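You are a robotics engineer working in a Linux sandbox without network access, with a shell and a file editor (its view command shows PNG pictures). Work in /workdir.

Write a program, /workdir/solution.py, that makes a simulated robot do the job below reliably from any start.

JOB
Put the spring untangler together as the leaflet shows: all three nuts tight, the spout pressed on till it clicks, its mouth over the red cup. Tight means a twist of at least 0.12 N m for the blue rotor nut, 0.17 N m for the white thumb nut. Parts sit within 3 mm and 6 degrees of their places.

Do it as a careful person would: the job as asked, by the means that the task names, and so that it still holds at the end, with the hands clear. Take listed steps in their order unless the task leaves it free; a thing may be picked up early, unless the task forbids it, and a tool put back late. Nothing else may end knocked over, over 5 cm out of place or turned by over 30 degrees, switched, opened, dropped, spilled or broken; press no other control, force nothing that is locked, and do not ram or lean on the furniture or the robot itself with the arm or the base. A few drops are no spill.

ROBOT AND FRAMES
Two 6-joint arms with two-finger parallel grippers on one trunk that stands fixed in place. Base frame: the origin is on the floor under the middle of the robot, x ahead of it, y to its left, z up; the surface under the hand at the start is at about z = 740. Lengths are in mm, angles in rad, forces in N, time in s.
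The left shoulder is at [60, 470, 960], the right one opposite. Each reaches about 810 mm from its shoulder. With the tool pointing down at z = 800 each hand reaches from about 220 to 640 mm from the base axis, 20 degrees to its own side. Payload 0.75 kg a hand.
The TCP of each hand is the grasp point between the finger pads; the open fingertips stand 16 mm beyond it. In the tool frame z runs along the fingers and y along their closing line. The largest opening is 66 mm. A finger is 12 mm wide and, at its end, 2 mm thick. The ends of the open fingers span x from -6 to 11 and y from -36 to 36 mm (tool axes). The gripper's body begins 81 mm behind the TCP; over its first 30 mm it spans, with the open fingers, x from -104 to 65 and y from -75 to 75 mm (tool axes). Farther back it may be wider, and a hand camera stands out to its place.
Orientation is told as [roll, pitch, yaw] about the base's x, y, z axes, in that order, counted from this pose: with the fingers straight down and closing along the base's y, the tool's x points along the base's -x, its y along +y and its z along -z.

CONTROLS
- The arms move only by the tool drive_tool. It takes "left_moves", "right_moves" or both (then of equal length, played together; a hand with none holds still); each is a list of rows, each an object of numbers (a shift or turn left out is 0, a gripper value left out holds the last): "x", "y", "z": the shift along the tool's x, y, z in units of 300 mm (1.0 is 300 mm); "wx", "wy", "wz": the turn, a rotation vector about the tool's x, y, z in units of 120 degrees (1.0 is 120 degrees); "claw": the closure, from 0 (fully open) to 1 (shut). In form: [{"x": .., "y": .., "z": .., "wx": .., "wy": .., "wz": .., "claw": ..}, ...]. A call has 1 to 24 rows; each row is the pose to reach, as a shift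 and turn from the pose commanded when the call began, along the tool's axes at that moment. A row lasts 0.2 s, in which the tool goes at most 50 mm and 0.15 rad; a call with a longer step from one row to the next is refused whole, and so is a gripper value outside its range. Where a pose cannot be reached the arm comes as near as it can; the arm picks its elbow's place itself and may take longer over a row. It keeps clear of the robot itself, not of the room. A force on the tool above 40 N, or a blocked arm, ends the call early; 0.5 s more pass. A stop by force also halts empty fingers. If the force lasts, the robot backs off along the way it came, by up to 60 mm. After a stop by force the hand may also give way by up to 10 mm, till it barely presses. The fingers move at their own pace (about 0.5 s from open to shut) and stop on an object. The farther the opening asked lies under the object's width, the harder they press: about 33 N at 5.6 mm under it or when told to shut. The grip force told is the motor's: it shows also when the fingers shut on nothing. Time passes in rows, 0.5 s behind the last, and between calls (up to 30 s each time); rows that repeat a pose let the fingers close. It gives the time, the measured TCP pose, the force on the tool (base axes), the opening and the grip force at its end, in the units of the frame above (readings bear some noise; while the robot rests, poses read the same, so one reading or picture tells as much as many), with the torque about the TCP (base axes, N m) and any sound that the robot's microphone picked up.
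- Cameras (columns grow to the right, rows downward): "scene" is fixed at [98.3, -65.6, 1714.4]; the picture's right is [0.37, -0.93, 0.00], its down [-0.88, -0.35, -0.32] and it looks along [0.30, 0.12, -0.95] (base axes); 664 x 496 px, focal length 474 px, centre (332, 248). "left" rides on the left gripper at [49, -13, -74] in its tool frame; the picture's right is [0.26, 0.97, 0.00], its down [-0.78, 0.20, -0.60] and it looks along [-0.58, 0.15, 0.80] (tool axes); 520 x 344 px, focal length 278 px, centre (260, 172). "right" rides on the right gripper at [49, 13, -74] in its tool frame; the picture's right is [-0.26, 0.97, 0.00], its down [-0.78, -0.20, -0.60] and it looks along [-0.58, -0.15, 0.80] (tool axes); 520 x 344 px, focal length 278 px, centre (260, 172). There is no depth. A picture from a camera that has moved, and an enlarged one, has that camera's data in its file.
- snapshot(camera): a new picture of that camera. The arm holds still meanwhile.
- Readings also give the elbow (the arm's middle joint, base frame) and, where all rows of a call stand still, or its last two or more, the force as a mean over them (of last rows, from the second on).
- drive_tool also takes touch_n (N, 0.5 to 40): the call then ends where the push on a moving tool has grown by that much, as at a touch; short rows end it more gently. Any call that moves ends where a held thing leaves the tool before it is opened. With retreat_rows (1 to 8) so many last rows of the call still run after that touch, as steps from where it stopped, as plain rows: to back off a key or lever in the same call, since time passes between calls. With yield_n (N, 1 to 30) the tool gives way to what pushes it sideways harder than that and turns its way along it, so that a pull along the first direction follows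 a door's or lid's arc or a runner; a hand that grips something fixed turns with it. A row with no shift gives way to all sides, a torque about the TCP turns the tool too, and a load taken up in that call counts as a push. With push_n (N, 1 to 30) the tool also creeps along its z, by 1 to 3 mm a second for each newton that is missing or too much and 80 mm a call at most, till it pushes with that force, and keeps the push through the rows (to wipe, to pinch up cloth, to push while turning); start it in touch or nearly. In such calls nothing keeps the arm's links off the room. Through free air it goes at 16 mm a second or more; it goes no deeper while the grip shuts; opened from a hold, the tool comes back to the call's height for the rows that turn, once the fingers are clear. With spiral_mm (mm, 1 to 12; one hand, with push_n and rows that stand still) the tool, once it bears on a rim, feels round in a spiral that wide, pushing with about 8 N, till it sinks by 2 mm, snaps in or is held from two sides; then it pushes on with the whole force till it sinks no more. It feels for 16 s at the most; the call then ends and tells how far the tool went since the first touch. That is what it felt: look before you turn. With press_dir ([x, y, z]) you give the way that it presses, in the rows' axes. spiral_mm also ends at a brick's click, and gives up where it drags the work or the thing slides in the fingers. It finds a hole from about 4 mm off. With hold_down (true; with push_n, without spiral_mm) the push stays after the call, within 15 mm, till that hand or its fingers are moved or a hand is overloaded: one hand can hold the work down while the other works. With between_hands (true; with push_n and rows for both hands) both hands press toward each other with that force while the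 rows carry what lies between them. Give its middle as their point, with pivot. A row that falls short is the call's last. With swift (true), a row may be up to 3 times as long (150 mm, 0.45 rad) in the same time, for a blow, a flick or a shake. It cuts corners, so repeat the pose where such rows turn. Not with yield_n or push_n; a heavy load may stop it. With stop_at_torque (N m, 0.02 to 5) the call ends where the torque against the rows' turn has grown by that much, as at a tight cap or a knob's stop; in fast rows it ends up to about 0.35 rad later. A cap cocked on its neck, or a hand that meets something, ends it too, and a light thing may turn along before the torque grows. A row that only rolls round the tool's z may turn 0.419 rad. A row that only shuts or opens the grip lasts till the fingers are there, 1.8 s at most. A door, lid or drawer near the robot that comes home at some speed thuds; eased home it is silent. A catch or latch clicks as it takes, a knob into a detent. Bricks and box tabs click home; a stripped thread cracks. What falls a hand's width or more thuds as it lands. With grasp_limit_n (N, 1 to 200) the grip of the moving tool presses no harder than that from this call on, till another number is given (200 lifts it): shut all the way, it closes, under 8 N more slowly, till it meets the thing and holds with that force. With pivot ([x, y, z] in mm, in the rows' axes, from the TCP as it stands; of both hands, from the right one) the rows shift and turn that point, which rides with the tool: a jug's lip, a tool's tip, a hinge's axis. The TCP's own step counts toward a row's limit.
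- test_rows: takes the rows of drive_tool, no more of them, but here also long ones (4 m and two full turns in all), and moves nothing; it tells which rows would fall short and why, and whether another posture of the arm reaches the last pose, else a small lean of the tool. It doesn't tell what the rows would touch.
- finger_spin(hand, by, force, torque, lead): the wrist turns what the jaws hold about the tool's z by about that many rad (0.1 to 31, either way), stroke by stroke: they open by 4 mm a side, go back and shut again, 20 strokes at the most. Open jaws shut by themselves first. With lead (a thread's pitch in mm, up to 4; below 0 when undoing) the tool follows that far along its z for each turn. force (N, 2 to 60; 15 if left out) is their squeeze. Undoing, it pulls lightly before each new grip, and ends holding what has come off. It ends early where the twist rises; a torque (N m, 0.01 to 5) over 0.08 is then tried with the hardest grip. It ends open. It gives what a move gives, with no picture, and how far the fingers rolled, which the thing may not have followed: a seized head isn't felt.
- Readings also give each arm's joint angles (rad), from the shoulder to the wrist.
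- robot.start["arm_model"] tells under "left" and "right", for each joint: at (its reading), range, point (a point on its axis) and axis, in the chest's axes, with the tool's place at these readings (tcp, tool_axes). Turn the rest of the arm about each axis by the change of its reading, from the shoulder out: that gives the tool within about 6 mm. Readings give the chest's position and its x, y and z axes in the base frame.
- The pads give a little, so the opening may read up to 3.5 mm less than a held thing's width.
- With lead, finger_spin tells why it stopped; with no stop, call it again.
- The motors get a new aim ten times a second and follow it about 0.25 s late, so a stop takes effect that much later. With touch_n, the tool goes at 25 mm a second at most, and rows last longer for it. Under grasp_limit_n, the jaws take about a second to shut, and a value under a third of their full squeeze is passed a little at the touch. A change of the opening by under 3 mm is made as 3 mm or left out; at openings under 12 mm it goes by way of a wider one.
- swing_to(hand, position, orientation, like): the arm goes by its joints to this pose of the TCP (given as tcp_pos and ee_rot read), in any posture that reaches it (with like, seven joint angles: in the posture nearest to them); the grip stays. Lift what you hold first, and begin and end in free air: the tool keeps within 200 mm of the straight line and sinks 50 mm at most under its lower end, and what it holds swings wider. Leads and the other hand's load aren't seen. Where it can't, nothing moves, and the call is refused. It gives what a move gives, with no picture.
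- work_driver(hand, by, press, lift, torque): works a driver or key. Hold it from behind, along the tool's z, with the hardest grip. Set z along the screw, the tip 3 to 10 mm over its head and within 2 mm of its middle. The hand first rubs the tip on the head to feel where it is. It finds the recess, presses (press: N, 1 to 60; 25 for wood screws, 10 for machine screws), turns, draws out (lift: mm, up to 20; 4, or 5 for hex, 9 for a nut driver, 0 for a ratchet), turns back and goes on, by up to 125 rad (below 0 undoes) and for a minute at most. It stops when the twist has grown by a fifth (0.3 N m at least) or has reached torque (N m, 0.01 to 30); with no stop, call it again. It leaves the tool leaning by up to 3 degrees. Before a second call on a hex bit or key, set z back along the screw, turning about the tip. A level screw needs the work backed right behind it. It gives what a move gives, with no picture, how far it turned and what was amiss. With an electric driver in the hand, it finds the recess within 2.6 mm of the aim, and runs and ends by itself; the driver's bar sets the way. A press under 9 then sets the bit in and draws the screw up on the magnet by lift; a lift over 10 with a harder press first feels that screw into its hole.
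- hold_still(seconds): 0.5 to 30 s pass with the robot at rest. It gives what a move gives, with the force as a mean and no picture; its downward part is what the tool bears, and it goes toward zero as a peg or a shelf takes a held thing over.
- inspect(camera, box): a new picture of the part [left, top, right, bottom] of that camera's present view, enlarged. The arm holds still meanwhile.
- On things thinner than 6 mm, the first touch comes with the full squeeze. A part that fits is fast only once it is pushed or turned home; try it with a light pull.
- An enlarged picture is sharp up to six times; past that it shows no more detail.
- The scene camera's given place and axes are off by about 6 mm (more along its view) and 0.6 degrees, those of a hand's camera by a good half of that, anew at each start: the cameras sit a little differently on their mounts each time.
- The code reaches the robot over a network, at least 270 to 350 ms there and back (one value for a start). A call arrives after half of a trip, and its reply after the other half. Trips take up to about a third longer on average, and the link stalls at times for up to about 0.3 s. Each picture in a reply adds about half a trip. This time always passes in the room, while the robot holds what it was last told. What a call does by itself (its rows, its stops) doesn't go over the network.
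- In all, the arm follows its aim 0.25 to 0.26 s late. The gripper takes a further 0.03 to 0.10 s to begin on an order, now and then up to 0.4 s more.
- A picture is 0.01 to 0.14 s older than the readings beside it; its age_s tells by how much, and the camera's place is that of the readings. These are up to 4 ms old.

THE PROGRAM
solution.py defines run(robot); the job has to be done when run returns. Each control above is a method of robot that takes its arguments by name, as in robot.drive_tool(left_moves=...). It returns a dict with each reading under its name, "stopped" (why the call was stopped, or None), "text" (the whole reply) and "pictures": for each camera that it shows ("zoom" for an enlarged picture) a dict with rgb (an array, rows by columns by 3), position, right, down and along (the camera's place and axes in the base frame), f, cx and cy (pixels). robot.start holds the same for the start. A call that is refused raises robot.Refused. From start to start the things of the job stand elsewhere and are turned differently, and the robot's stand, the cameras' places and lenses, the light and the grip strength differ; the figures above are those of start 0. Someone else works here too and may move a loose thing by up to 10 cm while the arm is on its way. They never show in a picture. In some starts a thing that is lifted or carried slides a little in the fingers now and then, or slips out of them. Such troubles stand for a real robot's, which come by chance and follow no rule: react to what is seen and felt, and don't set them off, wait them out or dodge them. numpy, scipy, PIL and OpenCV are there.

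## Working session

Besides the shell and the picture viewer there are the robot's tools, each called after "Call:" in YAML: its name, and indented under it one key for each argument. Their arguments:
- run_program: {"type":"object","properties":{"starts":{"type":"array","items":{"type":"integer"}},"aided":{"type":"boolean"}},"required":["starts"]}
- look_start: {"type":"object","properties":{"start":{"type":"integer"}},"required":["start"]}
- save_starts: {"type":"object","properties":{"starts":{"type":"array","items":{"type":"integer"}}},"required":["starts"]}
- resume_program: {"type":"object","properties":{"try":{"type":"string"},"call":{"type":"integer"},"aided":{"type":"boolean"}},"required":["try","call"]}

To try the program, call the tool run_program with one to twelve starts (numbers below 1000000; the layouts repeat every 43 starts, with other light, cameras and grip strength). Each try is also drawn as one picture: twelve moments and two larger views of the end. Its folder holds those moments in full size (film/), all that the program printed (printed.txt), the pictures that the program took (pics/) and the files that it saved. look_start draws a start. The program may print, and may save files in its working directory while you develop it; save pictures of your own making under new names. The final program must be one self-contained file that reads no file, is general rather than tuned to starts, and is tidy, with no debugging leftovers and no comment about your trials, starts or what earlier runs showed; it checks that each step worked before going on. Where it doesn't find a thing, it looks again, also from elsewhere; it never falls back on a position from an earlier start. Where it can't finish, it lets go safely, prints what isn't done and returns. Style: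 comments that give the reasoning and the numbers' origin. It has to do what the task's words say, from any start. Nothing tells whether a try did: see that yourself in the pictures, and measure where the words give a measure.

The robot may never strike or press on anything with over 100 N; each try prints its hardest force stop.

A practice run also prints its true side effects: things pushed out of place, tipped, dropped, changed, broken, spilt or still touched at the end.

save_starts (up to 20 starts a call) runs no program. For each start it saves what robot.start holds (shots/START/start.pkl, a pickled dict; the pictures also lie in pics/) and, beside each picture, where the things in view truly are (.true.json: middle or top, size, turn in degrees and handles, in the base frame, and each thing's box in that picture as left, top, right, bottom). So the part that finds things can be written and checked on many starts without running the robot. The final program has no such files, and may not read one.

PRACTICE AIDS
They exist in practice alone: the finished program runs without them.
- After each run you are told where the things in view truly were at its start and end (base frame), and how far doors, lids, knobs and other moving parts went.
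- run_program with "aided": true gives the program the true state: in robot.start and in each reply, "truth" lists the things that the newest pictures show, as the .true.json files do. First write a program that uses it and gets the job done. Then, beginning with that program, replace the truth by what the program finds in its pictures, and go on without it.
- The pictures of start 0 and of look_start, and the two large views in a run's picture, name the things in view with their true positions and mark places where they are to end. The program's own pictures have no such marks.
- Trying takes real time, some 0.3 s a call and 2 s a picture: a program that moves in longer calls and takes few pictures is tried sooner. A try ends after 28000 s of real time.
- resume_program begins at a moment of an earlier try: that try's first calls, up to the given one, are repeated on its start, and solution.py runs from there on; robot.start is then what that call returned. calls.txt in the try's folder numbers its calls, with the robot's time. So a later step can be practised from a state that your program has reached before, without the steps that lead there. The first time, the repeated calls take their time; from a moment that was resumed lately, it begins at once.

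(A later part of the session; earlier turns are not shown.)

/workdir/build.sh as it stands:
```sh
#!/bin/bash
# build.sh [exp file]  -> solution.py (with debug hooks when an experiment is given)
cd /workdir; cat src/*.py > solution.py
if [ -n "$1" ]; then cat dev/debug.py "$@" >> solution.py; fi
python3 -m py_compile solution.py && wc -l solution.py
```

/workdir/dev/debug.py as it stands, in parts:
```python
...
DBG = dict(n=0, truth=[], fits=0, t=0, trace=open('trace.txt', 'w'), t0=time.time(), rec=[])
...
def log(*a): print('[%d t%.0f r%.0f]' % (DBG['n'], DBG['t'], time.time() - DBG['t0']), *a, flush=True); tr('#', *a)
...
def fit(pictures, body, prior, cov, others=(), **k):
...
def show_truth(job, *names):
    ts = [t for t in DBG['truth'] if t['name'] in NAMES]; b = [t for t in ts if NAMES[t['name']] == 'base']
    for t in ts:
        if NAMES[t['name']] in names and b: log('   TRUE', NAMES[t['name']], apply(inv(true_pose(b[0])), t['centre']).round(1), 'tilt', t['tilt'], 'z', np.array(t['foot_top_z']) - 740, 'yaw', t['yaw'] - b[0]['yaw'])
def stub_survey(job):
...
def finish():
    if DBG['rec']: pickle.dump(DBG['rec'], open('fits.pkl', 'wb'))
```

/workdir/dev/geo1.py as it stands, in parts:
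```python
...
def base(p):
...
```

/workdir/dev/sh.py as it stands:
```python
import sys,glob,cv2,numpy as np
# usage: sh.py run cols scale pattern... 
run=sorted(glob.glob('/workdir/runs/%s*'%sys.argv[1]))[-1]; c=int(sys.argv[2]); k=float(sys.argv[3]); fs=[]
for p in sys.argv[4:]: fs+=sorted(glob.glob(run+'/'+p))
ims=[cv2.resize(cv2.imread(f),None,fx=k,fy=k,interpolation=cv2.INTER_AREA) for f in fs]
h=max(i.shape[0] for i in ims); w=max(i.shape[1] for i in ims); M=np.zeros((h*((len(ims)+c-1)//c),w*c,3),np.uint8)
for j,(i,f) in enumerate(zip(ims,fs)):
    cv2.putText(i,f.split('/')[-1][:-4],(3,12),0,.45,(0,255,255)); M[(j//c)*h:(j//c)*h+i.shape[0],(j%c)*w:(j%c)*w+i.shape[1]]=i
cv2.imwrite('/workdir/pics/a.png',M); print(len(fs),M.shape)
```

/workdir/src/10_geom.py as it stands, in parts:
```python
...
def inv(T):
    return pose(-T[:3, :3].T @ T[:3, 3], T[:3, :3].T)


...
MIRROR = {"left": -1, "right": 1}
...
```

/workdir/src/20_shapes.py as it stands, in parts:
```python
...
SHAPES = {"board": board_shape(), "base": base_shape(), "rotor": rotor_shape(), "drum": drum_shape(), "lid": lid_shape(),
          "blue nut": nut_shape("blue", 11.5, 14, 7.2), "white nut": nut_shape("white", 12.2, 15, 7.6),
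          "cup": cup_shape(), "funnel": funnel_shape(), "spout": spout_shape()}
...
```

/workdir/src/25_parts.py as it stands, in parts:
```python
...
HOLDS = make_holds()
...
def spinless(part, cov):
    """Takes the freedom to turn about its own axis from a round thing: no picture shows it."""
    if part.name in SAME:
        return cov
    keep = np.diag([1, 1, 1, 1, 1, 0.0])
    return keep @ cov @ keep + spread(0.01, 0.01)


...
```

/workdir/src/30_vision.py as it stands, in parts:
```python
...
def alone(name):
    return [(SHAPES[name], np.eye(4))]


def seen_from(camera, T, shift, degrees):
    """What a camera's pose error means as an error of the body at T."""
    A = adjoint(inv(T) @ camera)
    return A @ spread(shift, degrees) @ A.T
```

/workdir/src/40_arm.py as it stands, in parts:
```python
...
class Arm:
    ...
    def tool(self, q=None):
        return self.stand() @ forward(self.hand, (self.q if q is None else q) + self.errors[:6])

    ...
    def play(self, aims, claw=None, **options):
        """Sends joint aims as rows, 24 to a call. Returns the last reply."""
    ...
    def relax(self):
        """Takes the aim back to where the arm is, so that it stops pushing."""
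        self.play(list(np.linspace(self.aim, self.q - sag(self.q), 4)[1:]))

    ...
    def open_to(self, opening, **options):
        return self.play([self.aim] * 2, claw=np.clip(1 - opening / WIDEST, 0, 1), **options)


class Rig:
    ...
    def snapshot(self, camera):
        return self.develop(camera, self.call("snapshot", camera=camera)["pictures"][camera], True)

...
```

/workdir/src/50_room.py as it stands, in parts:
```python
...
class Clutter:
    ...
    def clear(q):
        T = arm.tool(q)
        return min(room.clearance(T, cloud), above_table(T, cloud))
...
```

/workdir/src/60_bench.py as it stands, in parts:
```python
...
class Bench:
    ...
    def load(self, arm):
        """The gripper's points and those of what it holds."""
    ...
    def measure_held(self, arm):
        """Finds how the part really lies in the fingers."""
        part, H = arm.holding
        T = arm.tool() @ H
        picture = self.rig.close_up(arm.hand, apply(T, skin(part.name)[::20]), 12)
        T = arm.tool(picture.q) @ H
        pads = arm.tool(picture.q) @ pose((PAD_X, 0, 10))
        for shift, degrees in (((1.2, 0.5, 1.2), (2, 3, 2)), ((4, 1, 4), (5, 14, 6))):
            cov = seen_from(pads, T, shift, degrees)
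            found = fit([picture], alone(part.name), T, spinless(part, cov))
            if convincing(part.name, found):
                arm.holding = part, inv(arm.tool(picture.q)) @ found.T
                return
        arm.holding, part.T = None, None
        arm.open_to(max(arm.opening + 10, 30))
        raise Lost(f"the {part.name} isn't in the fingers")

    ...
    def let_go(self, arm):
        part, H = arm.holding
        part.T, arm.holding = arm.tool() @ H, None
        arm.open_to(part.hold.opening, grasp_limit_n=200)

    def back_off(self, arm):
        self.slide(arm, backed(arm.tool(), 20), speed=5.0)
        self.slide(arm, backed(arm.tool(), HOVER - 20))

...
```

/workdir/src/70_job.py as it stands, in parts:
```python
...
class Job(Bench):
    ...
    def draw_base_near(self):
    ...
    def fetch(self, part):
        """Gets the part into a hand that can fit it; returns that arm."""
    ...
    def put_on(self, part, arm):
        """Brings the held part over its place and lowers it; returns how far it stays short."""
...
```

Call:
run_program:
  starts: [4,1]
  aided: true

```text
start 4: the program ran to its end; ended at 675 s after 305 calls; force stops 0; side effects: none; picture: runs/013_start4/film.png
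truly, at the start (base frame, mm): untangler base middle [468.0, 55.0, 823.0], turned 6.0 degrees; orange rotor middle [418.0, 176.0, 748.0], turned 81.0 degrees; clear drum middle [437.0, 293.0, 775.0], turned -150.0 degrees; black drum lid middle [294.0, 319.0, 751.0], turned -90.0 degrees; red catch cup middle [283.0, -138.0, 764.0], turned 159.0 degrees; yellow funnel middle [305.0, 0.0, 766.0], turned 119.0 degrees; blue rotor nut middle [413.0, -185.0, 747.0], turned -90.0 degrees; white thumb nut middle [385.0, -97.0, 747.0], turned 46.0 degrees; white thumb nut middle [259.0, 135.0, 747.0], turned -153.0 degrees; grey outlet spout middle [320.0, 136.0, 749.0], turned 93.0 degrees; brass thumb nut middle [413.0, -233.0, 747.0], turned -90.0 degrees; ram bar middle [350.0, -290.0, 747.0], turned -90.0 degrees; steel lever middle [280.0, -293.0, 754.0], turned 180.0 degrees; peg board middle [485.0, -101.0, 759.0], turned -90.0 degrees; red spacer middle [473.0, -235.0, 750.0], turned -90.0 degrees; brass thumb nut middle [413.0, -293.0, 747.0], turned -90.0 degrees
truly, at the end (base frame, mm): untangler base middle [435.0, 146.0, 823.0], turned 24.0 degrees; orange rotor middle [404.0, 133.0, 829.0], turned 11.0 degrees; clear drum middle [412.0, 140.0, 851.0], turned 93.0 degrees; black drum lid middle [294.0, 320.0, 751.0], turned -90.0 degrees; red catch cup middle [283.0, -138.0, 764.0], turned 159.0 degrees; yellow funnel middle [305.0, 0.0, 766.0], turned 119.0 degrees; blue rotor nut middle [404.0, 132.0, 850.0], turned -107.0 degrees; white thumb nut middle [385.0, -97.0, 747.0], turned 46.0 degrees; white thumb nut middle [259.0, 135.0, 747.0], turned -153.0 degrees; grey outlet spout middle [309.0, 127.0, 749.0], turned 95.0 degrees; black ball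 knob middle [280.0, -440.0, 753.0], turned -90.0 degrees; steel lever middle [280.0, -293.0, 754.0], turned 180.0 degrees; brass die middle [350.0, -440.0, 751.0], turned -90.0 degrees; ram bar middle [350.0, -290.0, 747.0], turned -90.0 degrees; brass thumb nut middle [413.0, -293.0, 747.0], turned -90.0 degrees; blue bridge middle [332.0, -610.0, 765.0], turned -90.0 degrees
t300 r213]   sits [-0.36  0.14  0.35  0.    0.   -0.02] 0.6693316027857387
[161 t300 r213] == blue nut
[161 t300 r214] moving the blue nut with the right hand
[211 t394 r278]   held [-1.06 -0.04  2.57 -0.04  0.   -3.14]
[220 t412 r298]   homed True
[224 t420 r310]   short by 7.038095427711247
[225 t489 r397]   spin None t: 488.9 | left_tcp_pos: [410.1, 138.7, 860.4] | left_ee_rot: [-0.046, 0.03, 2.424] | left_contact_force: [-2.1, 2.7, 1.6] | left_mean force: [-1.31, 1.65, 1.09] | left_ft_torque: [-0.05, 0.01, 0.03] | left_opening: 65.9 | left_finger_force: 0.0 | left_joint angles: [0.777, 0.539, 0.0, 1.47, -0.052, 1.107, -3.06] | left_elbow: [206.0, 325.9, 1187.0] | right_tcp_pos: [251.0, -403.5, 1103.7] | right_ee_rot: [-0.019, -0.031, 0.038] | right_con
[226 t489 r398]    TRUE blue nut [ -0.4   0.4 110. ] tilt 0 z [103. 117.] yaw -35.0
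[227 t556 r446]   spin the grip shut on nothing t: 556.4 | left_tcp_pos: [408.6, 145.2, 868.7] | left_ee_rot: [0.038, 0.051, -1.642] | left_contact_force: [-3.4, 4.4, 1.2] | left_mean force: [-3.49, 3.5, 0.91] | left_ft_torque: [-0.07, -0.11, -0.04] | left_opening: 0.0 | left_finger_force: 7.2 | left_joint angles: [0.777, 0.527, 0.0, 1.459, -0.07, 1.159, -0.841] | left_elbow: [204.8, 328.1, 1188.9] | right_tcp_pos: [251.0, -403.6, 1103.8] | right_ee_rot: [-0.019, -0.032, 0.037] | right_c
[228 t556 r447]    TRUE blue nut [ -0.   -0.2 110. ] tilt 0 z [103. 117.] yaw -132.0
[232 t563 r451]    TRUE blue nut [ -0.   -0.2 110. ] tilt 0 z [103. 117.] yaw -131.0
[233 t563 r452]   sits [-6.62 -8.48  7.45  0.01 -0.01 -0.  ] 0.4776514846502733
[233 t563 r452] == drum
[252 t595 r473]   held [ 0.77 -0.35 -0.05 -0.01 -0.   -0.26]
[256 t606 r485]   the base doesn't show well
[282 t638 r528]   homed False
[284 t642 r535]   short by 5.74158143577215
[288 t648 r540]    TRUE drum [ 10.5   3.9 111. ] tilt 6 z [ 70. 151.] yaw 69.0
[289 t648 r541]   sits [ 2.4  -2.66  1.2  -0.05  0.04 -0.  ] 0.6089564992105155
[289 t648 r541] == lid
Traceback (most recent call last):
  File "solution.py", line 1941, in run
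    log('==', part.name); arm = job.fetch(part)
                                ~~~~~~~~~^^^^^^
  File "solution.py", line 1847, in fetch
    self.pick_up(part, grip)
    ~~~~~~~~~~~~^^^^^^^^^^^^
  File "solution.py", line 1598, in pick_up
    self.measure_held(arm)
    ~~~~~~~~~~~~~~~~~^^^^^
  File "solution.py", line 1519, in measure_held
    raise Lost(f"the {part.name} isn't in the fingers")
<run_path>.Lost: the lid isn't in the fingers

start 1: the program ran to its end; ended at 176 s after 94 calls; force stops 0; side effects: none; picture: runs/013_start1/film.png
truly, at the start (base frame, mm): untangler base middle [509.0, 28.0, 823.0], turned -103.0 degrees; orange rotor middle [313.0, 43.0, 748.0], turned 139.0 degrees; clear drum middle [512.0, 197.0, 775.0], turned -76.0 degrees; black drum lid middle [321.0, 164.0, 751.0], turned 96.0 degrees; red catch cup middle [393.0, -166.0, 764.0], turned -169.0 degrees; yellow funnel middle [576.0, -138.0, 766.0], turned 179.0 degrees; blue rotor nut middle [394.0, 42.0, 747.0], turned -60.0 degrees; white thumb nut middle [231.0, -199.0, 747.0], turned 34.0 degrees; white thumb nut middle [332.0, -125.0, 747.0], turned -126.0 degrees; grey outlet spout middle [293.0, -50.0, 749.0], turned 37.0 degrees; brass thumb nut middle [413.0, -283.0, 747.0], turned -90.0 degrees; ram bar middle [350.0, -340.0, 747.0], turned -90.0 degrees; peg board middle [509.0, -160.0, 759.0], turned -76.0 degrees; steel lever middle [280.0, -343.0, 754.0], turned 180.0 degrees; red spacer middle [473.0, -285.0, 750.0], turned -90.0 degrees; brass thumb nut middle [413.0, -343.0, 747.0], turned -90.0 degrees
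truly, at the end (base frame, mm): untangler base middle [509.0, 28.0, 823.0], turned -103.0 degrees; orange rotor middle [313.0, 43.0, 748.0], turned 139.0 degrees; clear drum middle [328.0, 299.0, 775.0], turned -137.0 degrees; black drum lid middle [321.0, 164.0, 751.0], turned 96.0 degrees; red catch cup middle [393.0, -166.0, 764.0], turned -169.0 degrees; yellow funnel middle [576.0, -138.0, 766.0], turned 179.0 degrees; blue rotor nut middle [394.0, 42.0, 747.0], turned -60.0 degrees; white thumb nut middle [231.0, -199.0, 747.0], turned 34.0 degrees; white thumb nut middle [332.0, -125.0, 747.0], turned -126.0 degrees; grey outlet spout middle [293.0, -50.0, 749.0], turned 37.0 degrees; steel lever middle [280.0, -343.0, 754.0], turned 180.0 degrees; black ball knob middle [280.0, -490.0, 753.0], turned -90.0 degrees; ram bar middle [350.0, -340.0, 747.0], turned -90.0 degrees; brass die middle [350.0, -490.0, 751.0], turned -90.0 degrees; brass thumb nut middle [413.0, -343.0, 747.0], turned -90.0 degrees; brass thumb nut middle [413.0, -283.0, 747.0], turned -90.0 degrees
[72 t129 r79] calibrated on 17 + 16 views, misses 1.1 to 2.9
[72 t129 r82] drawing the base by [-32. 200.] mm with the left hand, past ['drum']
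[72 t129 r84] moving the drum with the left hand
Traceback (most recent call last):
  File "solution.py", line 1939, in run
    job.draw_base_near()
    ~~~~~~~~~~~~~~~~~~^^
  File "solution.py", line 1825, in draw_base_near
    self.shift(part, [self.other(taker) if part.name == "spout" else taker])
    ~~~~~~~~~~^^^^^^^^^^^^^^^^^^^^^^^^^^^^^^^^^^^^^^^^^^^^^^^^^^^^^^^^^^^^^^
  File "solution.py", line 1744, in shift
    self.set_down(grip.arm, was if T is None else T)
    ~~~~~~~~~~~~~^^^^^^^^^^^^^^^^^^^^^^^^^^^^^^^^^^^
  File "solution.py", line 1612, in set_down
    self.measure_held(arm)
    ~~~~~~~~~~~~~~~~~^^^^^
  File "solution.py", line 1519, in measure_held
    raise Lost(f"the {part.name} isn't in the fingers")
<run_path>.Lost: the drum isn't in the fingers
```

```bash
cd /workdir && awk -F'[][]' '$2>=208 && $2<=305' runs/013_start4/trace.txt | cut -c1-330 | awk -F'[][]' '!($2>260 && $2<280)'
```

```text
[208] drive l 1 [256.6  60.7 757.9] F [ 0.8 -0.6  1.4] M [0.03 0.02 0.03] o 35.9 0.0  
[209] drive l 2 [256.7  61.  757.8] F [0.7 0.3 2.4] M [-0.14  0.06  0.05] o 21.9 33.1 {'grasp_limit_n': 200} 
[210] drive l 8 [256.1  61.8 794.3] F [ 1.  -1.9 -4.8] M [-0.1  -0.12 -0.02] o 21.9 33.6  
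[211]    fit blue nut left f713 e0.59 p0.95 n100 [1.25 0.06 1.41] [ 0.04 -1.51  0.  ] [256.96  62.41 777.84] 0.1s
[211] #   held [-1.06 -0.04  2.57 -0.04  0.   -3.14]
[212] drive l 24 [360.7 107.3 938.9] F [-6.6  5.5 -0.6] M [-0.1  -0.05  0.  ] o 21.9 32.9  
[213] drive l 12 [409.8 139.2 883.1] F [ 0.4 -0.8  3.3] M [ 0.07  0.13 -0.02] o 21.9 32.9  
[214]    fit blue nut left f708 e0.53 p0.95 n98 [ 0.28 -0.1  -0.22] [-0.2  -1.04 -0.  ] [409.05 139.58 865.29] 0.1s
[215]    fit base left f388 e0.70 p1.00 n355 [-0.62  0.25  0.16] [ 0.1   0.02 -0.05] [408.5  139.6  739.78] 0.1s
[216] drive l 4 [410.1 139.2 873.1] F [ 2.6 -3.   1.1] M [ 0.1   0.1  -0.02] o 21.9 32.7  
[217] drive l 1 [407.6 138.7 866.7] F [0.6 0.6 5.1] M [0.14 0.08 0.  ] o 21.9 32.9  
[218] drive l 1 [408.  139.2 866.3] F [ 5.4 -5.7 -2.2] M [0.04 0.07 0.04] o 21.9 32.9  
[219] drive l 1 [408.7 138.9 868.3] F [ 4.3 -4.5 -4.5] M [-0.13 -0.12  0.04] o 21.9 33.0  
[220] drive l 1 [408.7 138.9 869.7] F [ 5.  -6.1 -2.4] M [0.09 0.12 0.03] o 21.9 33.4  
[220] #   homed True
[221] drive l 5 [409.5 138.9 865.9] F [-2.6  2.8 10.6] M [0.23 0.2  0.02] o 21.9 33.0  
[222] drive l 5 [409.7 139.4 860.8] F [-1.   0.8 11.1] M [ 0.26  0.19 -0.01] o 21.9 32.8  
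[223] drive l 5 [409.8 139.3 860.7] F [-3.4  3.4 17.6] M [ 0.24  0.27 -0.03] o 21.9 32.8  
[224] drive l 6 [409.9 139.3 860.7] F [-6.1  6.6 20.6] M [0.26 0.17 0.02] o 21.9 33.1  
[224] #   short by 7.038095427711247
[225] finge l 0 [408.5 138.2 859.8] F [-2.1  2.7  1.6] M [-0.05  0.01  0.03] o 65.9 0.0 {'hand': 'left', 'by': 25, 'force': 15, 'torque': 0.2, 'lead': 1.0} 
[225]    TEXT fingers rolled: 2.845 | strokes: 5
[225] #   spin None t: 488.9 | left_tcp_pos: [410.1, 138.7, 860.4] | left_ee_rot: [-0.046, 0.03, 2.424] | left_contact_force: [-2.1, 2.7, 1.6] | left_mean force: [-1.31, 1.65, 1.09] | left_ft_torque: [-0.05, 0.01, 0.03] | left_opening: 65.9 | left_finger_force: 0.0 | left_joint angles: [0.777, 0.539, 0.0, 1.47, -0.052, 1.107, -3
[226] #    TRUE blue nut [ -0.4   0.4 110. ] tilt 0 z [103. 117.] yaw -35.0
[227] finge l 0 [406.7 144.5 867.9] F [-3.4  4.4  1.2] M [-0.07 -0.11 -0.04] o 0.0 7.2 {'hand': 'left', 'by': 25, 'force': 15, 'torque': 0.2, 'lead': 1.0} the grip shut on nothing
[227]    TEXT fingers rolled: 0.122 | strokes: 1 | stopped: the grip shut on nothing
[227] #   spin the grip shut on nothing t: 556.4 | left_tcp_pos: [408.6, 145.2, 868.7] | left_ee_rot: [0.038, 0.051, -1.642] | left_contact_force: [-3.4, 4.4, 1.2] | left_mean force: [-3.49, 3.5, 0.91] | left_ft_torque: [-0.07, -0.11, -0.04] | left_opening: 0.0 | left_finger_force: 7.2 | left_joint angles: [0.777, 0.527, 0.0, 1.
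[228] #    TRUE blue nut [ -0.   -0.2 110. ] tilt 0 z [103. 117.] yaw -132.0
[229] drive l 2 [406.8 144.4 867.9] F [-3.1  3.  -0.2] M [ 0.03 -0.08 -0.04] o 35.9 0.1 {'grasp_limit_n': 200} 
[230] drive l 7 [405.1 145.6 881.1] F [ 1.2 -0.7 -4.9] M [-0.14 -0.12  0.  ] o 35.9 0.1  
[231] drive l 5 [403.8 146.1 908.8] F [ 1.7 -1.2 -3.9] M [-0.08 -0.13  0.02] o 35.9 0.0  
[232]    fit base left f383 e0.22 p0.59 n587 [-3.58 -3.5   0.2 ] [ 0.04 -0.05  0.58] [405.04 135.85 739.98] 0.1s
[232] #    TRUE blue nut [ -0.   -0.2 110. ] tilt 0 z [103. 117.] yaw -131.0
[233]    fit blue nut left f1235 e0.48 p0.95 n106 [-6.62 -8.48  7.45] [ 0.8  -0.36 -0.  ] [402.12 130.8  843.43] 0.1s
[233] #   sits [-6.62 -8.48  7.45  0.01 -0.01 -0.  ] 0.4776514846502733
[233] # == drum
[234] drive l 2 [404.5 145.6 910.6] F [ 1.6 -1.  -4.2] M [-0.07 -0.13 -0.03] o 35.9 0.0  
[235] drive l 24 [465.7 265.8 933.7] F [ 4.3 -1.8  0.8] M [0.07 0.19 0.  ] o 35.9 0.0  
[236] drive l 3 [465.6 267.6 863.6] F [ 0.9 -0.6  2.2] M [0.09 0.1  0.02] o 35.9 0.1  
[237] drive l 2 [465.3 267.9 862.1] F [ 2.4 -1.3  1.6] M [ 0.04  0.09 -0.01] o 65.9 0.1  
[239]    fit drum left f560 e0.78 p0.00 n291 [-1.17  0.62 -0.57] [-0.03 -0.28  0.  ] [436.58 290.81 739.45] 0.2s
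[240] drive l 2 [464.8 268.3 861.5] F [-0.5  0.1  2.6] M [ 0.1   0.06 -0.01] o 15.7 0.2  
[241] drive l 5 [465.9 266.5 829.4] F [ 1.3 -0.9  3.4] M [ 0.09  0.15 -0.03] o 15.7 0.2  
[242]    fit drum left f486 e0.72 p0.00 n254 [-0.17 -0.02  0.09] [-0.07 -0.17  0.  ] [436.87 290.98 739.54] 0.1s
[243] drive l 6 [465.7 266.1 809.2] F [1.1 0.4 2.9] M [ 0.11  0.13 -0.04] o 15.7 0.0  
[244] drive l 1 [465.4 266.3 809. ] F [ 5.6 -2.1 -3.1] M [-0.09 -0.05  0.02] o 15.7 0.2  
[245] drive l 1 [465.2 266.9 809.2] F [ 2.3 -1.4 -3.6] M [-0.1  -0.12  0.04] o 15.7 0.1  
[246] drive l 1 [465.4 266.8 809.3] F [ 0.2 -0.4 -3.8] M [-0.01 -0.03  0.01] o 15.7 0.0  
[247] drive l 1 [468.5 265.1 810.4] F [ 1.8 -0.8 -3.4] M [ 0.11  0.16 -0.03] o 15.7 0.0  
[248] drive l 1 [467.9 265.5 810.8] F [ 2.8 -2.5 -3. ] M [-0.06 -0.13  0.01] o 15.7 0.1  
[249] drive l 1 [467.1 265.8 811.1] F [ 2.4 -1.  -4.8] M [-0.12 -0.14  0.03] o 15.7 0.0  
[250] drive l 2 [466.3 266.3 811.8] F [-1.2  1.2  0.1] M [-0.17 -0.14  0.  ] o 2.2 33.2 {'grasp_limit_n': 200} 
[251] drive l 8 [463.5 267.9 845.8] F [ 1.   0.  -5.8] M [-0.04 -0.17 -0.02] o 1.9 33.4  
[252]    fit drum left f416 e0.76 p0.19 n188 [ 0.85 -0.45  1.42] [-1.01 -0.09  0.  ] [432.63 293.08 775.69] 0.1s
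[252] #   held [ 0.77 -0.35 -0.05 -0.01 -0.   -0.26]
[253] drive l 24 [ 410.7  172.9 1093.9] F [-8.9  6.8 -6.5] M [-0.08 -0.17  0.01] o 1.9 32.9  
[254] drive l 15 [373.6 122.1 923.3] F [-0.3 -1.   2.6] M [0.06 0.16 0.03] o 1.9 32.7  
[255]    fit drum left f414 e0.67 p0.33 n189 [ 0.02 -0.07 -0.21] [ 0.03 -0.06  0.  ] [408.07 136.86 850.93] 0.1s
[256]    fit base left f453 e0.22 p0.42 n527 [-0.7  -0.7  -0.01] [ 0.02 -0.   -0.64] [407.85 138.71 739.77] 0.1s
[256] #   the base doesn't show well
[257] drive l 8 [372.6 123.  889.5] F [ 0.2 -1.2  4.3] M [0.08 0.11 0.04] o 1.9 32.9  
[258] drive l 1 [372.4 122.9 889.3] F [-1.   0.1  3.7] M [-0.36 -0.05 -0.02] o 1.9 32.8  
[259] drive l 1 [372.4 123.  889.4] F [-2.4  1.   3.1] M [-0.28 -0.11  0.01] o 1.9 32.7  
[260] drive l 1 [372.4 123.  889.4] F [-4.1  3.4  3.2] M [-0.35 -0.1   0.02] o 1.9 32.8  
[280] drive l 1 [372.8 123.2 889.3] F [-4.4  3.1  2.7] M [-0.33 -0.06 -0.04] o 1.9 32.8  
[281] drive l 1 [372.8 123.2 889.3] F [-2.3 -0.5  4.1] M [-0.27  0.03 -0.02] o 1.9 33.6  
[282] drive l 1 [372.8 123.2 889.3] F [-2.  -0.2  4.3] M [-0.26  0.04 -0.05] o 1.9 33.2  
[282] #   homed False
[283] drive l 5 [373.8 122.2 888.9] F [ 0.3  0.8 18.8] M [0.3  0.25 0.04] o 1.9 32.8  
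[284] drive l 6 [374.5 121.7 888.9] F [-4.8  4.7 19.5] M [0.03 0.05 0.04] o 1.9 33.4  
[284] #   short by 5.74158143577215
[285] drive l 2 [373.6 124.4 876.2] F [0.5 0.2 2.7] M [ 0.16  0.08 -0.03] o 15.9 0.0 {'grasp_limit_n': 200} 
[286] drive l 7 [373.5 126.2 891.1] F [ 0.5 -2.6 -3.7] M [-0.13 -0.16 -0.01] o 15.9 0.1  
[287] drive l 5 [372.4 127.3 921. ] F [ 0.6 -1.8 -4.5] M [-0.16 -0.07 -0.01] o 15.9 0.1  
[288]    fit base left f427 e0.22 p0.49 n863 [-0.76 -3.54 -0.06] [ 0.08 -0.05 -0.16] [407.86 135.88 739.72] 0.1s
[288] #    TRUE drum [ 10.5   3.9 111. ] tilt 6 z [ 70. 151.] yaw 69.0
[289]    fit drum left f519 e0.61 p0.11 n199 [ 2.4  -2.66  1.2 ] [-3.1   2.55 -0.  ] [411.   136.83 812.99] 0.1s
[289] #   sits [ 2.4  -2.66  1.2  -0.05  0.04 -0.  ] 0.6089564992105155
[289] # == lid
[290] drive l 2 [373.  127.5 922.7] F [ 1.9 -1.1 -3.8] M [-0.14 -0.07  0.01] o 38.1 0.0  
[291] drive l 13 [292.6 331.8 819.2] F [ 0.1 -1.   4.3] M [ 0.05  0.15 -0.01] o 38.1 0.0  
[292] drive l 2 [292.  332.3 818.1] F [-1.   0.2  1.8] M [-0.06 -0.05 -0.02] o 65.9 0.1  
[294]    fit lid left f501 e0.78 p0.76 n331 [-0.22  1.05 -0.67] [ 0.01  0.15 -0.22] [293.24 316.95 739.62] 0.1s
[295] drive l 2 [291.5 332.6 817.6] F [ 2.7 -1.8  0.5] M [0.1  0.13 0.03] o 38.1 0.1  
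[296] drive l 5 [293.5 332.9 785.1] F [ 0.4 -1.1  2.8] M [ 0.11  0.14 -0.04] o 38.1 0.2  
[297] drive l 1 [294.3 332.8 785.9] F [ 4.7 -3.7 -5.8] M [-0.03 -0.04 -0.01] o 38.1 0.1  
[298]    fit lid left f447 e0.75 p0.52 n248 [-0.2  -0.1   0.32] [ 0.15  0.15 -0.03] [293.14 317.14 739.94] 0.1s
[299] drive l 6 [291.6 332.1 764.4] F [-1.  -0.7  3. ] M [0.07 0.13 0.05] o 38.1 0.1  
[300] drive l 1 [291.7 332.3 764.3] F [ 0.8 -0.4 -4. ] M [ 0.   -0.05 -0.03] o 38.1 0.0  
[301] drive l 1 [294.8 332.7 767.1] F [ 3.3 -2.2 -4.4] M [ 0.1   0.08 -0.04] o 38.1 0.0  
[302] drive l 2 [295.1 333.2 767.2] F [ 1.9 -2.6 -0.4] M [ 0.12  0.1  -0.04] o 23.5 32.9 {'grasp_limit_n': 200} 
[303] drive l 8 [293.5 333.5 803.8] F [ 1.  -0.2 -7.2] M [-0.07 -0.13  0.03] o 23.5 33.0  
[304]    fit lid left f381 e0.72 p0.42 n161 [-0.36 -0.22 -0.06] [-0.05  0.01  0.03] [291.73 317.79 776.45] 0.1s
[304]    fit lid left f381 e0.72 p0.42 n161 [-0.37 -0.23 -0.06] [-0.05  0.01  0.02] [291.72 317.79 776.46] 0.1s
[305] drive l 2 [294.6 333.7 804.6] F [ 1.3 -0.8 -4.9] M [-0.08 -0.01  0.01] o 33.5 0.1  
```

```bash
cd /workdir && ls runs/013_start4/pics | tail -32 | tr '\n' ' '; ls runs/013_start4/fits | tail -22 | tr '\n' ' '; ls runs/013_start1/fits | tail -5
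```

```text
267_left.json 267_left.png 270_left.json 270_left.png 274_zoom.json 274_zoom.png 275_zoom.json 275_zoom.png 280_left.json 280_left.png 281_zoom.json 281_zoom.png 284_zoom.json 284_zoom.png 295_zoom.json 295_zoom.png 298_zoom.json 298_zoom.png 299_zoom.json 299_zoom.png 332_zoom.json 332_zoom.png 333_zoom.json 333_zoom.png 338_left.json 338_left.png 339_zoom.json 339_zoom.png 343_zoom.json 343_zoom.png 349_zoom.json 349_zoom.png 0167_bluenut.jpg 0171_bluenut.jpg 0176_bluenut.jpg 0178_bluenut.jpg 0189_bluenut.jpg 0197_bluenut.jpg 0200_bluenut.jpg 0211_bluenut.jpg 0214_bluenut.jpg 0215_base.jpg 0232_base.jpg 0233_bluenut.jpg 0239_drum.jpg 0242_drum.jpg 0252_drum.jpg 0255_drum.jpg 0256_base.jpg 0288_base.jpg 0289_drum.jpg 0294_lid.jpg 0298_lid.jpg 0304_lid.jpg 0072_base.jpg
0079_drum.jpg
0085_drum.jpg
0091_drum.jpg
0093_drum.jpg
```

```bash
cd /workdir && sed -n '222,229p' runs/013_start4/calls.txt | cut -c1-250; ls runs/013_start4/film; ls runs/013_start4/pics | grep png | awk -F_ '$1>=240 && $1<=275' | tr '\n' ' '; python3 dev/sh.py 013_start4 3 0.8 fits/021[145]* fits/0232* fits/025[25]*
```

```text
222 416.2 s drive_tool
223 418.1 s drive_tool
224 420.3 s drive_tool
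225 488.9 s finger_spin
226 489.3 s snapshot
227 556.4 s finger_spin
228 556.8 s snapshot
229 558.7 s drive_tool
00_0s.png
01_19s.png
02_51s.png
03_78s.png
04_99s.png
05_125s.png
06_172s.png
07_219s.png
08_273s.png
09_337s.png
10_556s.png
11_675s.png
250_zoom.png 254_zoom.png 255_zoom.png 267_left.png 270_left.png 274_zoom.png 275_zoom.png 6 (550, 1248, 3)
```

View /workdir/pics/a.png

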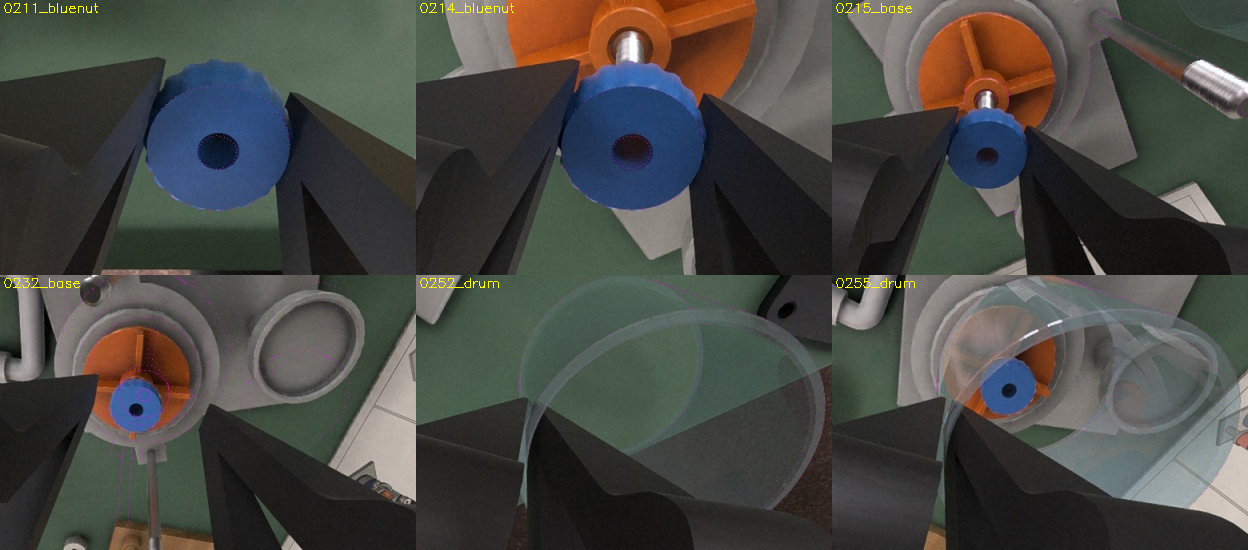

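```bash
cd /workdir && cat >> dev/debug.py <<'E'
class _P(pickle.Pickler):
    def persistent_id(self, o):
        if o is DBG.get('robot'): return ('robot',)
        if isinstance(o, type) and globals().get(o.__name__) is o and o.__module__ == Job.__module__: return ('g', o.__name__)
        if isinstance(o, Shape): return next((('shape', n) for n, s in SHAPES.items() if s is o), None)
        if isinstance(o, Hold): return next((('hold', n, i) for n, hs in HOLDS.items() for i, h in enumerate(hs) if h is o), None)
class _U(pickle.Unpickler):
    def persistent_load(self, k):
        return DBG['robot'] if k[0] == 'robot' else globals()[k[1]] if k[0] == 'g' else SHAPES[k[1]] if k[0] == 'shape' else HOLDS[k[1]][min(k[2], len(HOLDS[k[1]]) - 1)]
def checkpoint(job):
    DBG['robot'] = job.rig.robot
    for p in list(job.rig.lenses.values()) + list(getattr(job, 'views', [])): p.cache.clear()
    _P(open('state_%d.pkl' % DBG['n'], 'wb')).dump(job)
def restore(robot, run, n):
    DBG['robot'] = robot; DBG['n'] = n
    return _U(open('/workdir/runs/%s/state_%d.pkl' % (run, n), 'rb')).load()
E
python3 - <<'E'
p='/workdir/src/60_bench.py'; s=open(p).read()
old=s[s.index("        for shift, degrees in (((1.2, 0.5, 1.2)"):s.index("        arm.holding, part.T = None, None")]
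new='''        for shift, degrees in (((1.2, 0.5, 1.2), (2, 3, 2)), ((4, 1, 4), (5, 14, 6))):
            cov = seen_from(pads, T, shift, degrees)
            found = fit([picture], alone(part.name), T, spinless(part, cov))
            if found.count >= 20 and found.edges > 0.45 and arm.opening > 0.8:
                arm.holding = part, inv(arm.tool(picture.q)) @ found.T
                return
'''
s=s.replace(old,new); open(p,'w').write(s)
E
cat > dev/exp2.py <<'E'
def run(robot):
    job = Job(robot); DBG['keep'] = True
    try:
        stub_survey(job); checkpoint(job)
        job.draw_base_near(); checkpoint(job)
        for part in job.parts[:2]:
            log('==', part.name); arm = job.fetch(part)
            left = job.put_on(part, arm); log('  short by', left); checkpoint(job)
            if 'nut' in part.name: break
            job.let_go(arm); part.fitted = True; job.back_off(arm)
        job.rig.snapshot(arm.hand); print([t for t in DBG['truth'] if 'blue rotor' in t['name']])
    except Exception: traceback.print_exc(file=sys.stdout)
    finish()
E
./build.sh dev/exp2.py; python3 dev/sh.py 013_start1 3 0.8 fits/0085* fits/009[13]*; tail -8 runs/013_start1/trace.txt
```

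```text
1963 solution.py
3 (275, 1248, 3)
[88] drive l 1 [501.5 231.8 809.3] F [-2.6  0.3  0.2] M [-0.06 -0.19 -0.03] o 15.7 0.1  
[89] drive l 2 [501.4 231.9 809.2] F [-0.1  0.4  2.2] M [ 0.03 -0.13 -0.1 ] o 1.7 33.3 {'grasp_limit_n': 200} 
[90] drive l 8 [500.5 233.1 843.8] F [-0.2 -0.9 -4.8] M [-0.08 -0.14  0.04] o 1.7 32.9  
[91]    fit drum left f478 e0.67 p0.00 n110 [-0.73  1.9  -0.49] [0.53 0.12 0.  ] [518.03 200.06 772.69] 0.1s
[92] drive l 13 [353.1 301.7 840.4] F [ 6.8 -4.3 -2. ] M [0.1  0.17 0.01] o 1.7 32.8  
[93]    fit drum left f472 e0.38 p0.00 n79 [-1.47 -4.15  0.48] [ 2.77  2.17 -0.  ] [330.11 273.09 770.21] 0.1s
[93]    fit drum left f472 e0.39 p0.00 n76 [-3.26 -3.3   3.73] [ 4.01  4.14 -0.  ] [331.96 273.75 773.47] 0.1s
[94] drive l 2 [352.3 301.  840.6] F [ 2.4 -2.6 -2.3] M [ 0.02 -0.02 -0.01] o 29.7 0.0  
```

Call:
run_program:
  starts: [4]
  aided: true

```text
start 4: the program ran to its end; ended at 434 s after 240 calls; force stops 0; side effects: unt rotor nut is still touched; picture: runs/014_start4/film.png
truly, at the start (base frame, mm): untangler base middle [468.0, 55.0, 823.0], turned 6.0 degrees; orange rotor middle [418.0, 176.0, 748.0], turned 81.0 degrees; clear drum middle [437.0, 293.0, 775.0], turned -150.0 degrees; black drum lid middle [294.0, 319.0, 751.0], turned -90.0 degrees; red catch cup middle [283.0, -138.0, 764.0], turned 159.0 degrees; yellow funnel middle [305.0, 0.0, 766.0], turned 119.0 degrees; blue rotor nut middle [413.0, -185.0, 747.0], turned -90.0 degrees; white thumb nut middle [385.0, -97.0, 747.0], turned 46.0 degrees; white thumb nut middle [259.0, 135.0, 747.0], turned -153.0 degrees; grey outlet spout middle [320.0, 136.0, 749.0], turned 93.0 degrees; brass thumb nut middle [413.0, -233.0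, 747.0], turned -90.0 degrees; ram bar middle [350.0, -290.0, 747.0], turned -90.0 degrees; steel lever middle [280.0, -293.0, 754.0], turned 180.0 degrees; peg board middle [485.0, -101.0, 759.0], turned -90.0 degrees; red spacer middle [473.0, -235.0, 750.0], turned -90.0 degrees; brass thumb nut middle [413.0, -293.0, 747.0], turned -90.0 degrees
truly, at the end (base frame, mm): untangler base middle [446.0, 143.0, 823.0], turned 1.0 degrees; orange rotor middle [411.0, 142.0, 829.0], turned -14.0 degrees; clear drum middle [437.0, 293.0, 775.0], turned -150.0 degrees; black drum lid middle [294.0, 319.0, 751.0], turned -90.0 degrees; red catch cup middle [283.0, -138.0, 764.0], turned 159.0 degrees; yellow funnel middle [305.0, 0.0, 766.0], turned 119.0 degrees; blue rotor nut middle [412.0, 142.0, 850.0], turned 136.0 degrees; white thumb nut middle [385.0, -97.0, 747.0], turned 46.0 degrees; white thumb nut middle [259.0, 135.0, 747.0], turned -153.0 degrees; grey outlet spout middle [320.0, 136.0, 749.0], turned 93.0 degrees; peg board middle [485.0, -101.0, 759.0], turned -90.0 degrees; leaflet middle [707.0, 48.0, 873.0], turned -83.0 degrees; black ball knob middle [280.0, -440.0, 753.0], turned -90.0 degrees; steel lever middle [280.0, -293.0, 754.0], turned 180.0 degrees; brass die middle [350.0, -440.0, 751.0], turned -90.0 degrees; ram bar middle [350.0, -290.0, 747.0], turned -90.0 degrees
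[73 t136 r91] calibrated on 17 + 16 views, misses 1.0 to 2.5
[73 t136 r93] drawing the base by [ -8. 104.] mm with the left hand, past ['rotor']
[73 t136 r93] moving the rotor with the left hand
[122 t234 r162] == rotor
[148 t278 r198]   homed True
[155 t291 r212]   short by 0.6461332283414666
[158 t297 r216] == blue nut
[158 t297 r217] moving the blue nut with the right hand
[234 t423 r310]   homed True
[239 t433 r323]   short by 7.431770545741952
[{'name': 'blue rotor nut', 'centre': [412.0, 142.0, 850.0], 'size': [24.0, 23.0, 14.0], 'yaw': 136.0, 'tilt': 0, 'foot_top_z': [843.0, 857.0]}]
```

```bash
cd /workdir && cat > dev/exp3.py <<'E'
def roll(arm, to, step=0.4, **options):
    n = int(abs(to - arm.aim[5]) / step) + 1
    return arm.play(list(np.linspace(arm.aim, np.r_[arm.aim[:5], to], n + 1)[1:]), **options)
def run(robot):
    job = restore(robot, '014_start4', 239); arm = job.arms['left']; part = job.parts[1]; s = MIRROR[arm.hand]
    def tell(w, r):
        T = inv(job.base.T) @ arm.tool(); Mz = arm.torque @ arm.tool()[:3, 2]
        log(w, T[:3, 3], 'q5 %.3f lag %.3f Mz %.3f' % (arm.q[5], arm.aim[5] - arm.q[5], Mz), 'F', arm.force, 'o', arm.opening, r['stopped'] or '', 'crack' in r['text'] or '')
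    try:
        arm.relax(); rest = arm.aim.copy()
        for k in range(9):
            r = roll(arm, s * 2.9, stop_at_torque=0.1); tell('turn', r)
            job.rig.snapshot(arm.hand); show_truth(job, part.name)
            if r['stopped']: checkpoint(job); break
            arm.relax()
            r = arm.open_to(29); r = roll(arm, -s * 2.9); tell('back', r)
            r = arm.open_to(0); tell('shut', r); arm.relax(); checkpoint(job)
    except Exception: traceback.print_exc(file=sys.stdout)
E
./build.sh dev/exp3.py
```

```text
1968 solution.py
```

Call:
resume_program:
  try: "014_start4"
  call: 239
  aided: true

```text
start 4: the program ran to its end; ended at 570 s after 64 calls; force stops 0; side effects: none; picture: runs/015_start4/film.png
truly, at the start (base frame, mm): untangler base middle [468.0, 55.0, 823.0], turned 6.0 degrees; orange rotor middle [418.0, 176.0, 748.0], turned 81.0 degrees; clear drum middle [437.0, 293.0, 775.0], turned -150.0 degrees; black drum lid middle [294.0, 319.0, 751.0], turned -90.0 degrees; red catch cup middle [283.0, -138.0, 764.0], turned 159.0 degrees; yellow funnel middle [305.0, 0.0, 766.0], turned 119.0 degrees; blue rotor nut middle [413.0, -185.0, 747.0], turned -90.0 degrees; white thumb nut middle [385.0, -97.0, 747.0], turned 46.0 degrees; white thumb nut middle [259.0, 135.0, 747.0], turned -153.0 degrees; grey outlet spout middle [320.0, 136.0, 749.0], turned 93.0 degrees; brass thumb nut middle [413.0, -233.0, 747.0], turned -90.0 degrees; ram bar middle [350.0, -290.0, 747.0], turned -90.0 degrees; steel lever middle [280.0, -293.0, 754.0], turned 180.0 degrees; peg board middle [485.0, -101.0, 759.0], turned -90.0 degrees; red spacer middle [473.0, -235.0, 750.0], turned -90.0 degrees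; brass thumb nut middle [413.0, -293.0, 747.0], turned -90.0 degrees
truly, at the end (base frame, mm): untangler base middle [441.0, 139.0, 823.0], turned 48.0 degrees; orange rotor middle [419.0, 113.0, 829.0], turned 32.0 degrees; clear drum middle [437.0, 293.0, 775.0], turned -150.0 degrees; black drum lid middle [294.0, 319.0, 751.0], turned -90.0 degrees; red catch cup middle [283.0, -138.0, 764.0], turned 159.0 degrees; yellow funnel middle [305.0, 0.0, 766.0], turned 119.0 degrees; blue rotor nut middle [419.0, 113.0, 847.0], turned 60.0 degrees; white thumb nut middle [385.0, -97.0, 747.0], turned 46.0 degrees; white thumb nut middle [259.0, 135.0, 747.0], turned -153.0 degrees; grey outlet spout middle [305.0, 133.0, 749.0], turned 85.0 degrees; peg board middle [485.0, -101.0, 759.0], turned -90.0 degrees; leaflet middle [707.0, 48.0, 873.0], turned -83.0 degrees; black ball knob middle [280.0, -440.0, 753.0], turned -90.0 degrees; steel lever middle [280.0, -293.0, 754.0], turned 180.0 degrees; brass die middle [350.0, -440.0, 751.0], turned -90.0 degrees; ram bar middle [350.0, -290.0, 747.0], turned -90.0 degrees

[259 t476 r321] back [  2.92  -0.77 122.02] q5 2.896 lag 0.004 Mz -0.019 F [ 0.3 -0.2  0. ] o 28.9  
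[260 t478 r323] shut [  1.81  -1.55 121.83] q5 2.896 lag 0.004 Mz -0.009 F [0.  0.  0.4] o 22.1  
[262 t485 r332] turn [  3.05  -0.68 121.35] q5 -2.893 lag -0.007 Mz 0.006 F [-0.3 -0.4  1.4] o 21.9  
[263 t485 r333]    TRUE blue nut [ -0.    0.2 107. ] tilt 0 z [100. 114.] yaw 73.0
[266 t492 r343] back [ 14.04  11.23 136.02] q5 2.854 lag 0.046 Mz 0.439 F [-7.4 13.2 19.3] o 28.9  
[267 t494 r345] shut [  9.02   3.33 131.44] q5 2.882 lag 0.018 Mz 0.116 F [-3.2  6.8 10.1] o 0.0  
[269 t499 r351] turn [  9.82   3.1  132.64] q5 -2.893 lag -0.007 Mz -0.042 F [-4.2  2.9 -0.2] o 0.0  
[270 t499 r352]    TRUE blue nut [  0.1  -0.  107. ] tilt 0 z [100. 114.] yaw 11.0
[273 t507 r357] back [ 18.62  12.11 132.73] q5 2.881 lag 0.019 Mz 0.118 F [-2.   5.8  0.4] o 28.6  
[274 t509 r358] shut [ 10.44   2.92 132.84] q5 2.893 lag 0.007 Mz 0.064 F [ 1.2 -1.2  0.3] o 0.0  
[276 t514 r361] turn [ 11.42   2.92 132.81] q5 -2.891 lag -0.009 Mz 0.022 F [ 2.3 -2.   0.6] o 0.0  
[277 t514 r362]    TRUE blue nut [ -0.7   0.5 107. ] tilt 0 z [100. 114.] yaw 12.0
[280 t522 r367] back [ 12.33   3.3  133.41] q5 2.891 lag 0.009 Mz 0.036 F [-0.5 -0.2  0. ] o 28.9  
[281 t524 r368] shut [ 11.82   2.8  133.72] q5 2.898 lag 0.002 Mz 0.042 F [-1.4  1.2 -1.3] o 0.0  
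[283 t530 r371] turn [ 12.34   2.9  133.93] q5 -2.898 lag -0.002 Mz -0.011 F [ 3.8 -3.3  0.3] o 0.0  
[284 t530 r371]    TRUE blue nut [ -0.7  -0.3 107. ] tilt 0 z [100. 114.] yaw 11.0
[287 t537 r376] back [ 15.11   4.54 134.45] q5 2.886 lag 0.014 Mz 0.017 F [-1.7  1.   0. ] o 28.9  
[288 t539 r377] shut [ 14.47   3.16 134.53] q5 2.892 lag 0.008 Mz -0.026 F [ 1.3 -1.   0.3] o 0.0  
[290 t544 r380] turn [ 15.66   3.74 135.41] q5 -2.892 lag -0.008 Mz -0.039 F [ 1.  -0.7  0.7] o 0.0  
[291 t544 r380]    TRUE blue nut [ -0.  -1. 107.] tilt 0 z [100. 114.] yaw 12.0
[294 t552 r384] back [ 17.38   3.58 137.32] q5 2.891 lag 0.009 Mz -0.011 F [ 0.7 -0.3  2. ] o 28.9  
[295 t554 r385] shut [ 17.19   3.28 137.25] q5 2.891 lag 0.009 Mz 0.013 F [-1.3  1.8  0.7] o 0.0  
[297 t559 r388] turn [ 17.59   3.36 137.36] q5 -2.897 lag -0.003 Mz 0.085 F [-2.7  2.4 -0.5] o 0.0  
[298 t559 r389]    TRUE blue nut [ -0.  -1. 107.] tilt 0 z [100. 114.] yaw 12.0
[301 t567 r393] back [ 17.97   3.03 139.15] q5 2.890 lag 0.010 Mz 0.002 F [-4.9  5.  -0.8] o 28.9  
[302 t568 r394] shut [ 18.78   2.84 139.34] q5 2.903 lag -0.003 Mz -0.005 F [ 0.7 -0.3  1.5] o 0.0
```

```bash
cd /workdir && head -28 runs/015_start4/trace.txt | grep -v '#' | cut -c1-200;  head -14 runs/015_start4/printed.txt; python3 dev/sh.py 015 3 0.75 film/0[3-8]*
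```

```text
[240] drive l 3 [410.8 139.9 861.7] F [-1.5  1.7  0.5] M [-0.04  0.09  0.  ] o 21.9 32.7  
[241] drive l 8 [410.  140.6 861.3] F [-4.8  4.9  1.2] M [-0.29  0.1   0.07] o 21.9 32.9 {'stop_at_torque': 0.1} 
[243] drive l 3 [409.9 140.7 861.3] F [ 3.3 -2.8  2.6] M [0.03 0.2  0.  ] o 21.9 33.4  
[244] drive l 2 [409.7 140.5 861.4] F [-0.8  0.6 -0.6] M [-0.08 -0.15 -0.03] o 28.9 0.1  
[245] drive l 15 [410.3 141.  861.4] F [-0.1  0.   0.3] M [-0.02  0.02  0.03] o 28.9 0.2  
[246] drive l 2 [410.2 140.8 861.3] F [ 1.1 -1.2  0.4] M [0.  0.2 0. ] o 22.4 33.5  
[247] drive l 3 [410.2 140.8 861.4] F [ 0.5 -0.8  0. ] M [-0.06  0.07 -0.01] o 22.4 32.8  
[248] drive l 15 [410.1 140.5 861.3] F [-3.   3.4  0.2] M [-0.13 -0.07  0.01] o 21.9 33.0 {'stop_at_torque': 0.1} 
[250] drive l 3 [410.1 140.6 861.3] F [-2.   2.9  0.1] M [-0.13  0.06  0.  ] o 21.9 33.5  
[251] drive l 2 [409.8 140.4 861.5] F [-4.   3.1  0.1] M [-0.08 -0.17 -0.03] o 28.9 0.0  
[252] drive l 15 [411.8 140.2 861.6] F [ 1.4 -1.2 -1. ] M [-0.02  0.02 -0.03] o 28.9 0.1  
[253] drive l 2 [411.2 139.9 861.5] F [-2.   0.4 -0.3] M [ 0.03 -0.26  0.  ] o 22.4 32.9  
[254] drive l 3 [411.3 139.8 861.5] F [-6.1  5.4  0.4] M [-0.04 -0.17 -0.07] o 22.4 32.6  
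[255] drive l 15 [411.4 140.1 861.4] F [-1.7  1.5  0.1] M [-0.05  0.15  0.04] o 21.9 33.6 {'stop_at_torque': 0.1} 
[257] drive l 3 [411.5 140.1 861.4] F [-1.5  0.4  1.1] M [-0.03  0.11  0.02] o 21.9 32.8  
[258] drive l 2 [411.9 140.5 861.4] F [-0.9  0.8  0.6] M [0.04 0.1  0.05] o 28.9 0.0  
[259] drive l 15 [413.4 139.4 861.5] F [ 0.3 -0.2  0. ] M [0.03 0.   0.02] o 28.9 0.0  
[241 t437 r278] turn [ -0.44   0.48 121.87] q5 -2.893 lag -0.007 Mz -0.082 F [-4.8  4.9  1.2] o 21.9  
[242 t437 r280]    TRUE blue nut [ -0.   -0.4 110. ] tilt 0 z [103. 117.] yaw -29.0
[245 t445 r286] back [ -0.12   0.88 121.88] q5 2.889 lag 0.011 Mz -0.031 F [-0.1  0.   0.3] o 28.9  
[246 t446 r288] shut [ -0.23   0.69 121.87] q5 2.899 lag 0.001 Mz -0.005 F [ 1.1 -1.2  0.4] o 22.4  
[248 t454 r299] turn [ -0.33   0.47 121.79] q5 -2.896 lag -0.004 Mz -0.012 F [-3.   3.4  0.2] o 21.9  
[249 t454 r300]    TRUE blue nut [ -0.   -0.4 109. ] tilt 0 z [102. 116.] yaw 6.0
[252 t462 r306] back [  1.39   0.05 122.09] q5 2.895 lag 0.005 Mz 0.029 F [ 1.4 -1.2 -1. ] o 28.9  
[253 t463 r307] shut [  0.79  -0.24 122.  ] q5 2.897 lag 0.003 Mz 0.008 F [-2.   0.4 -0.3] o 22.4  
[255 t469 r315] turn [  1.     0.04 121.91] q5 -2.894 lag -0.006 Mz -0.046 F [-1.7  1.5  0.1] o 21.9  
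[256 t469 r316]    TRUE blue nut [ -0.    0.2 108. ] tilt 0 z [101. 115.] yaw 40.0
[259 t476 r321] back [  2.92  -0.77 122.02] q5 2.896 lag 0.004 Mz -0.019 F [ 0.3 -0.2  0. ] o 28.9  
[260 t478 r323] shut [  1.81  -1.55 121.83] q5 2.896 lag 0.004 Mz -0.009 F [0.  0.  0.4] o 22.1  
[262 t485 r332] turn [  3.05  -0.68 121.35] q5 -2.893 lag -0.007 Mz 0.006 F [-0.3 -0.4  1.4] o 21.9  
[263 t485 r333]    TRUE blue nut [ -0.    0.2 107. ] tilt 0 z [100. 114.] yaw 73.0
6 (600, 1440, 3)
```

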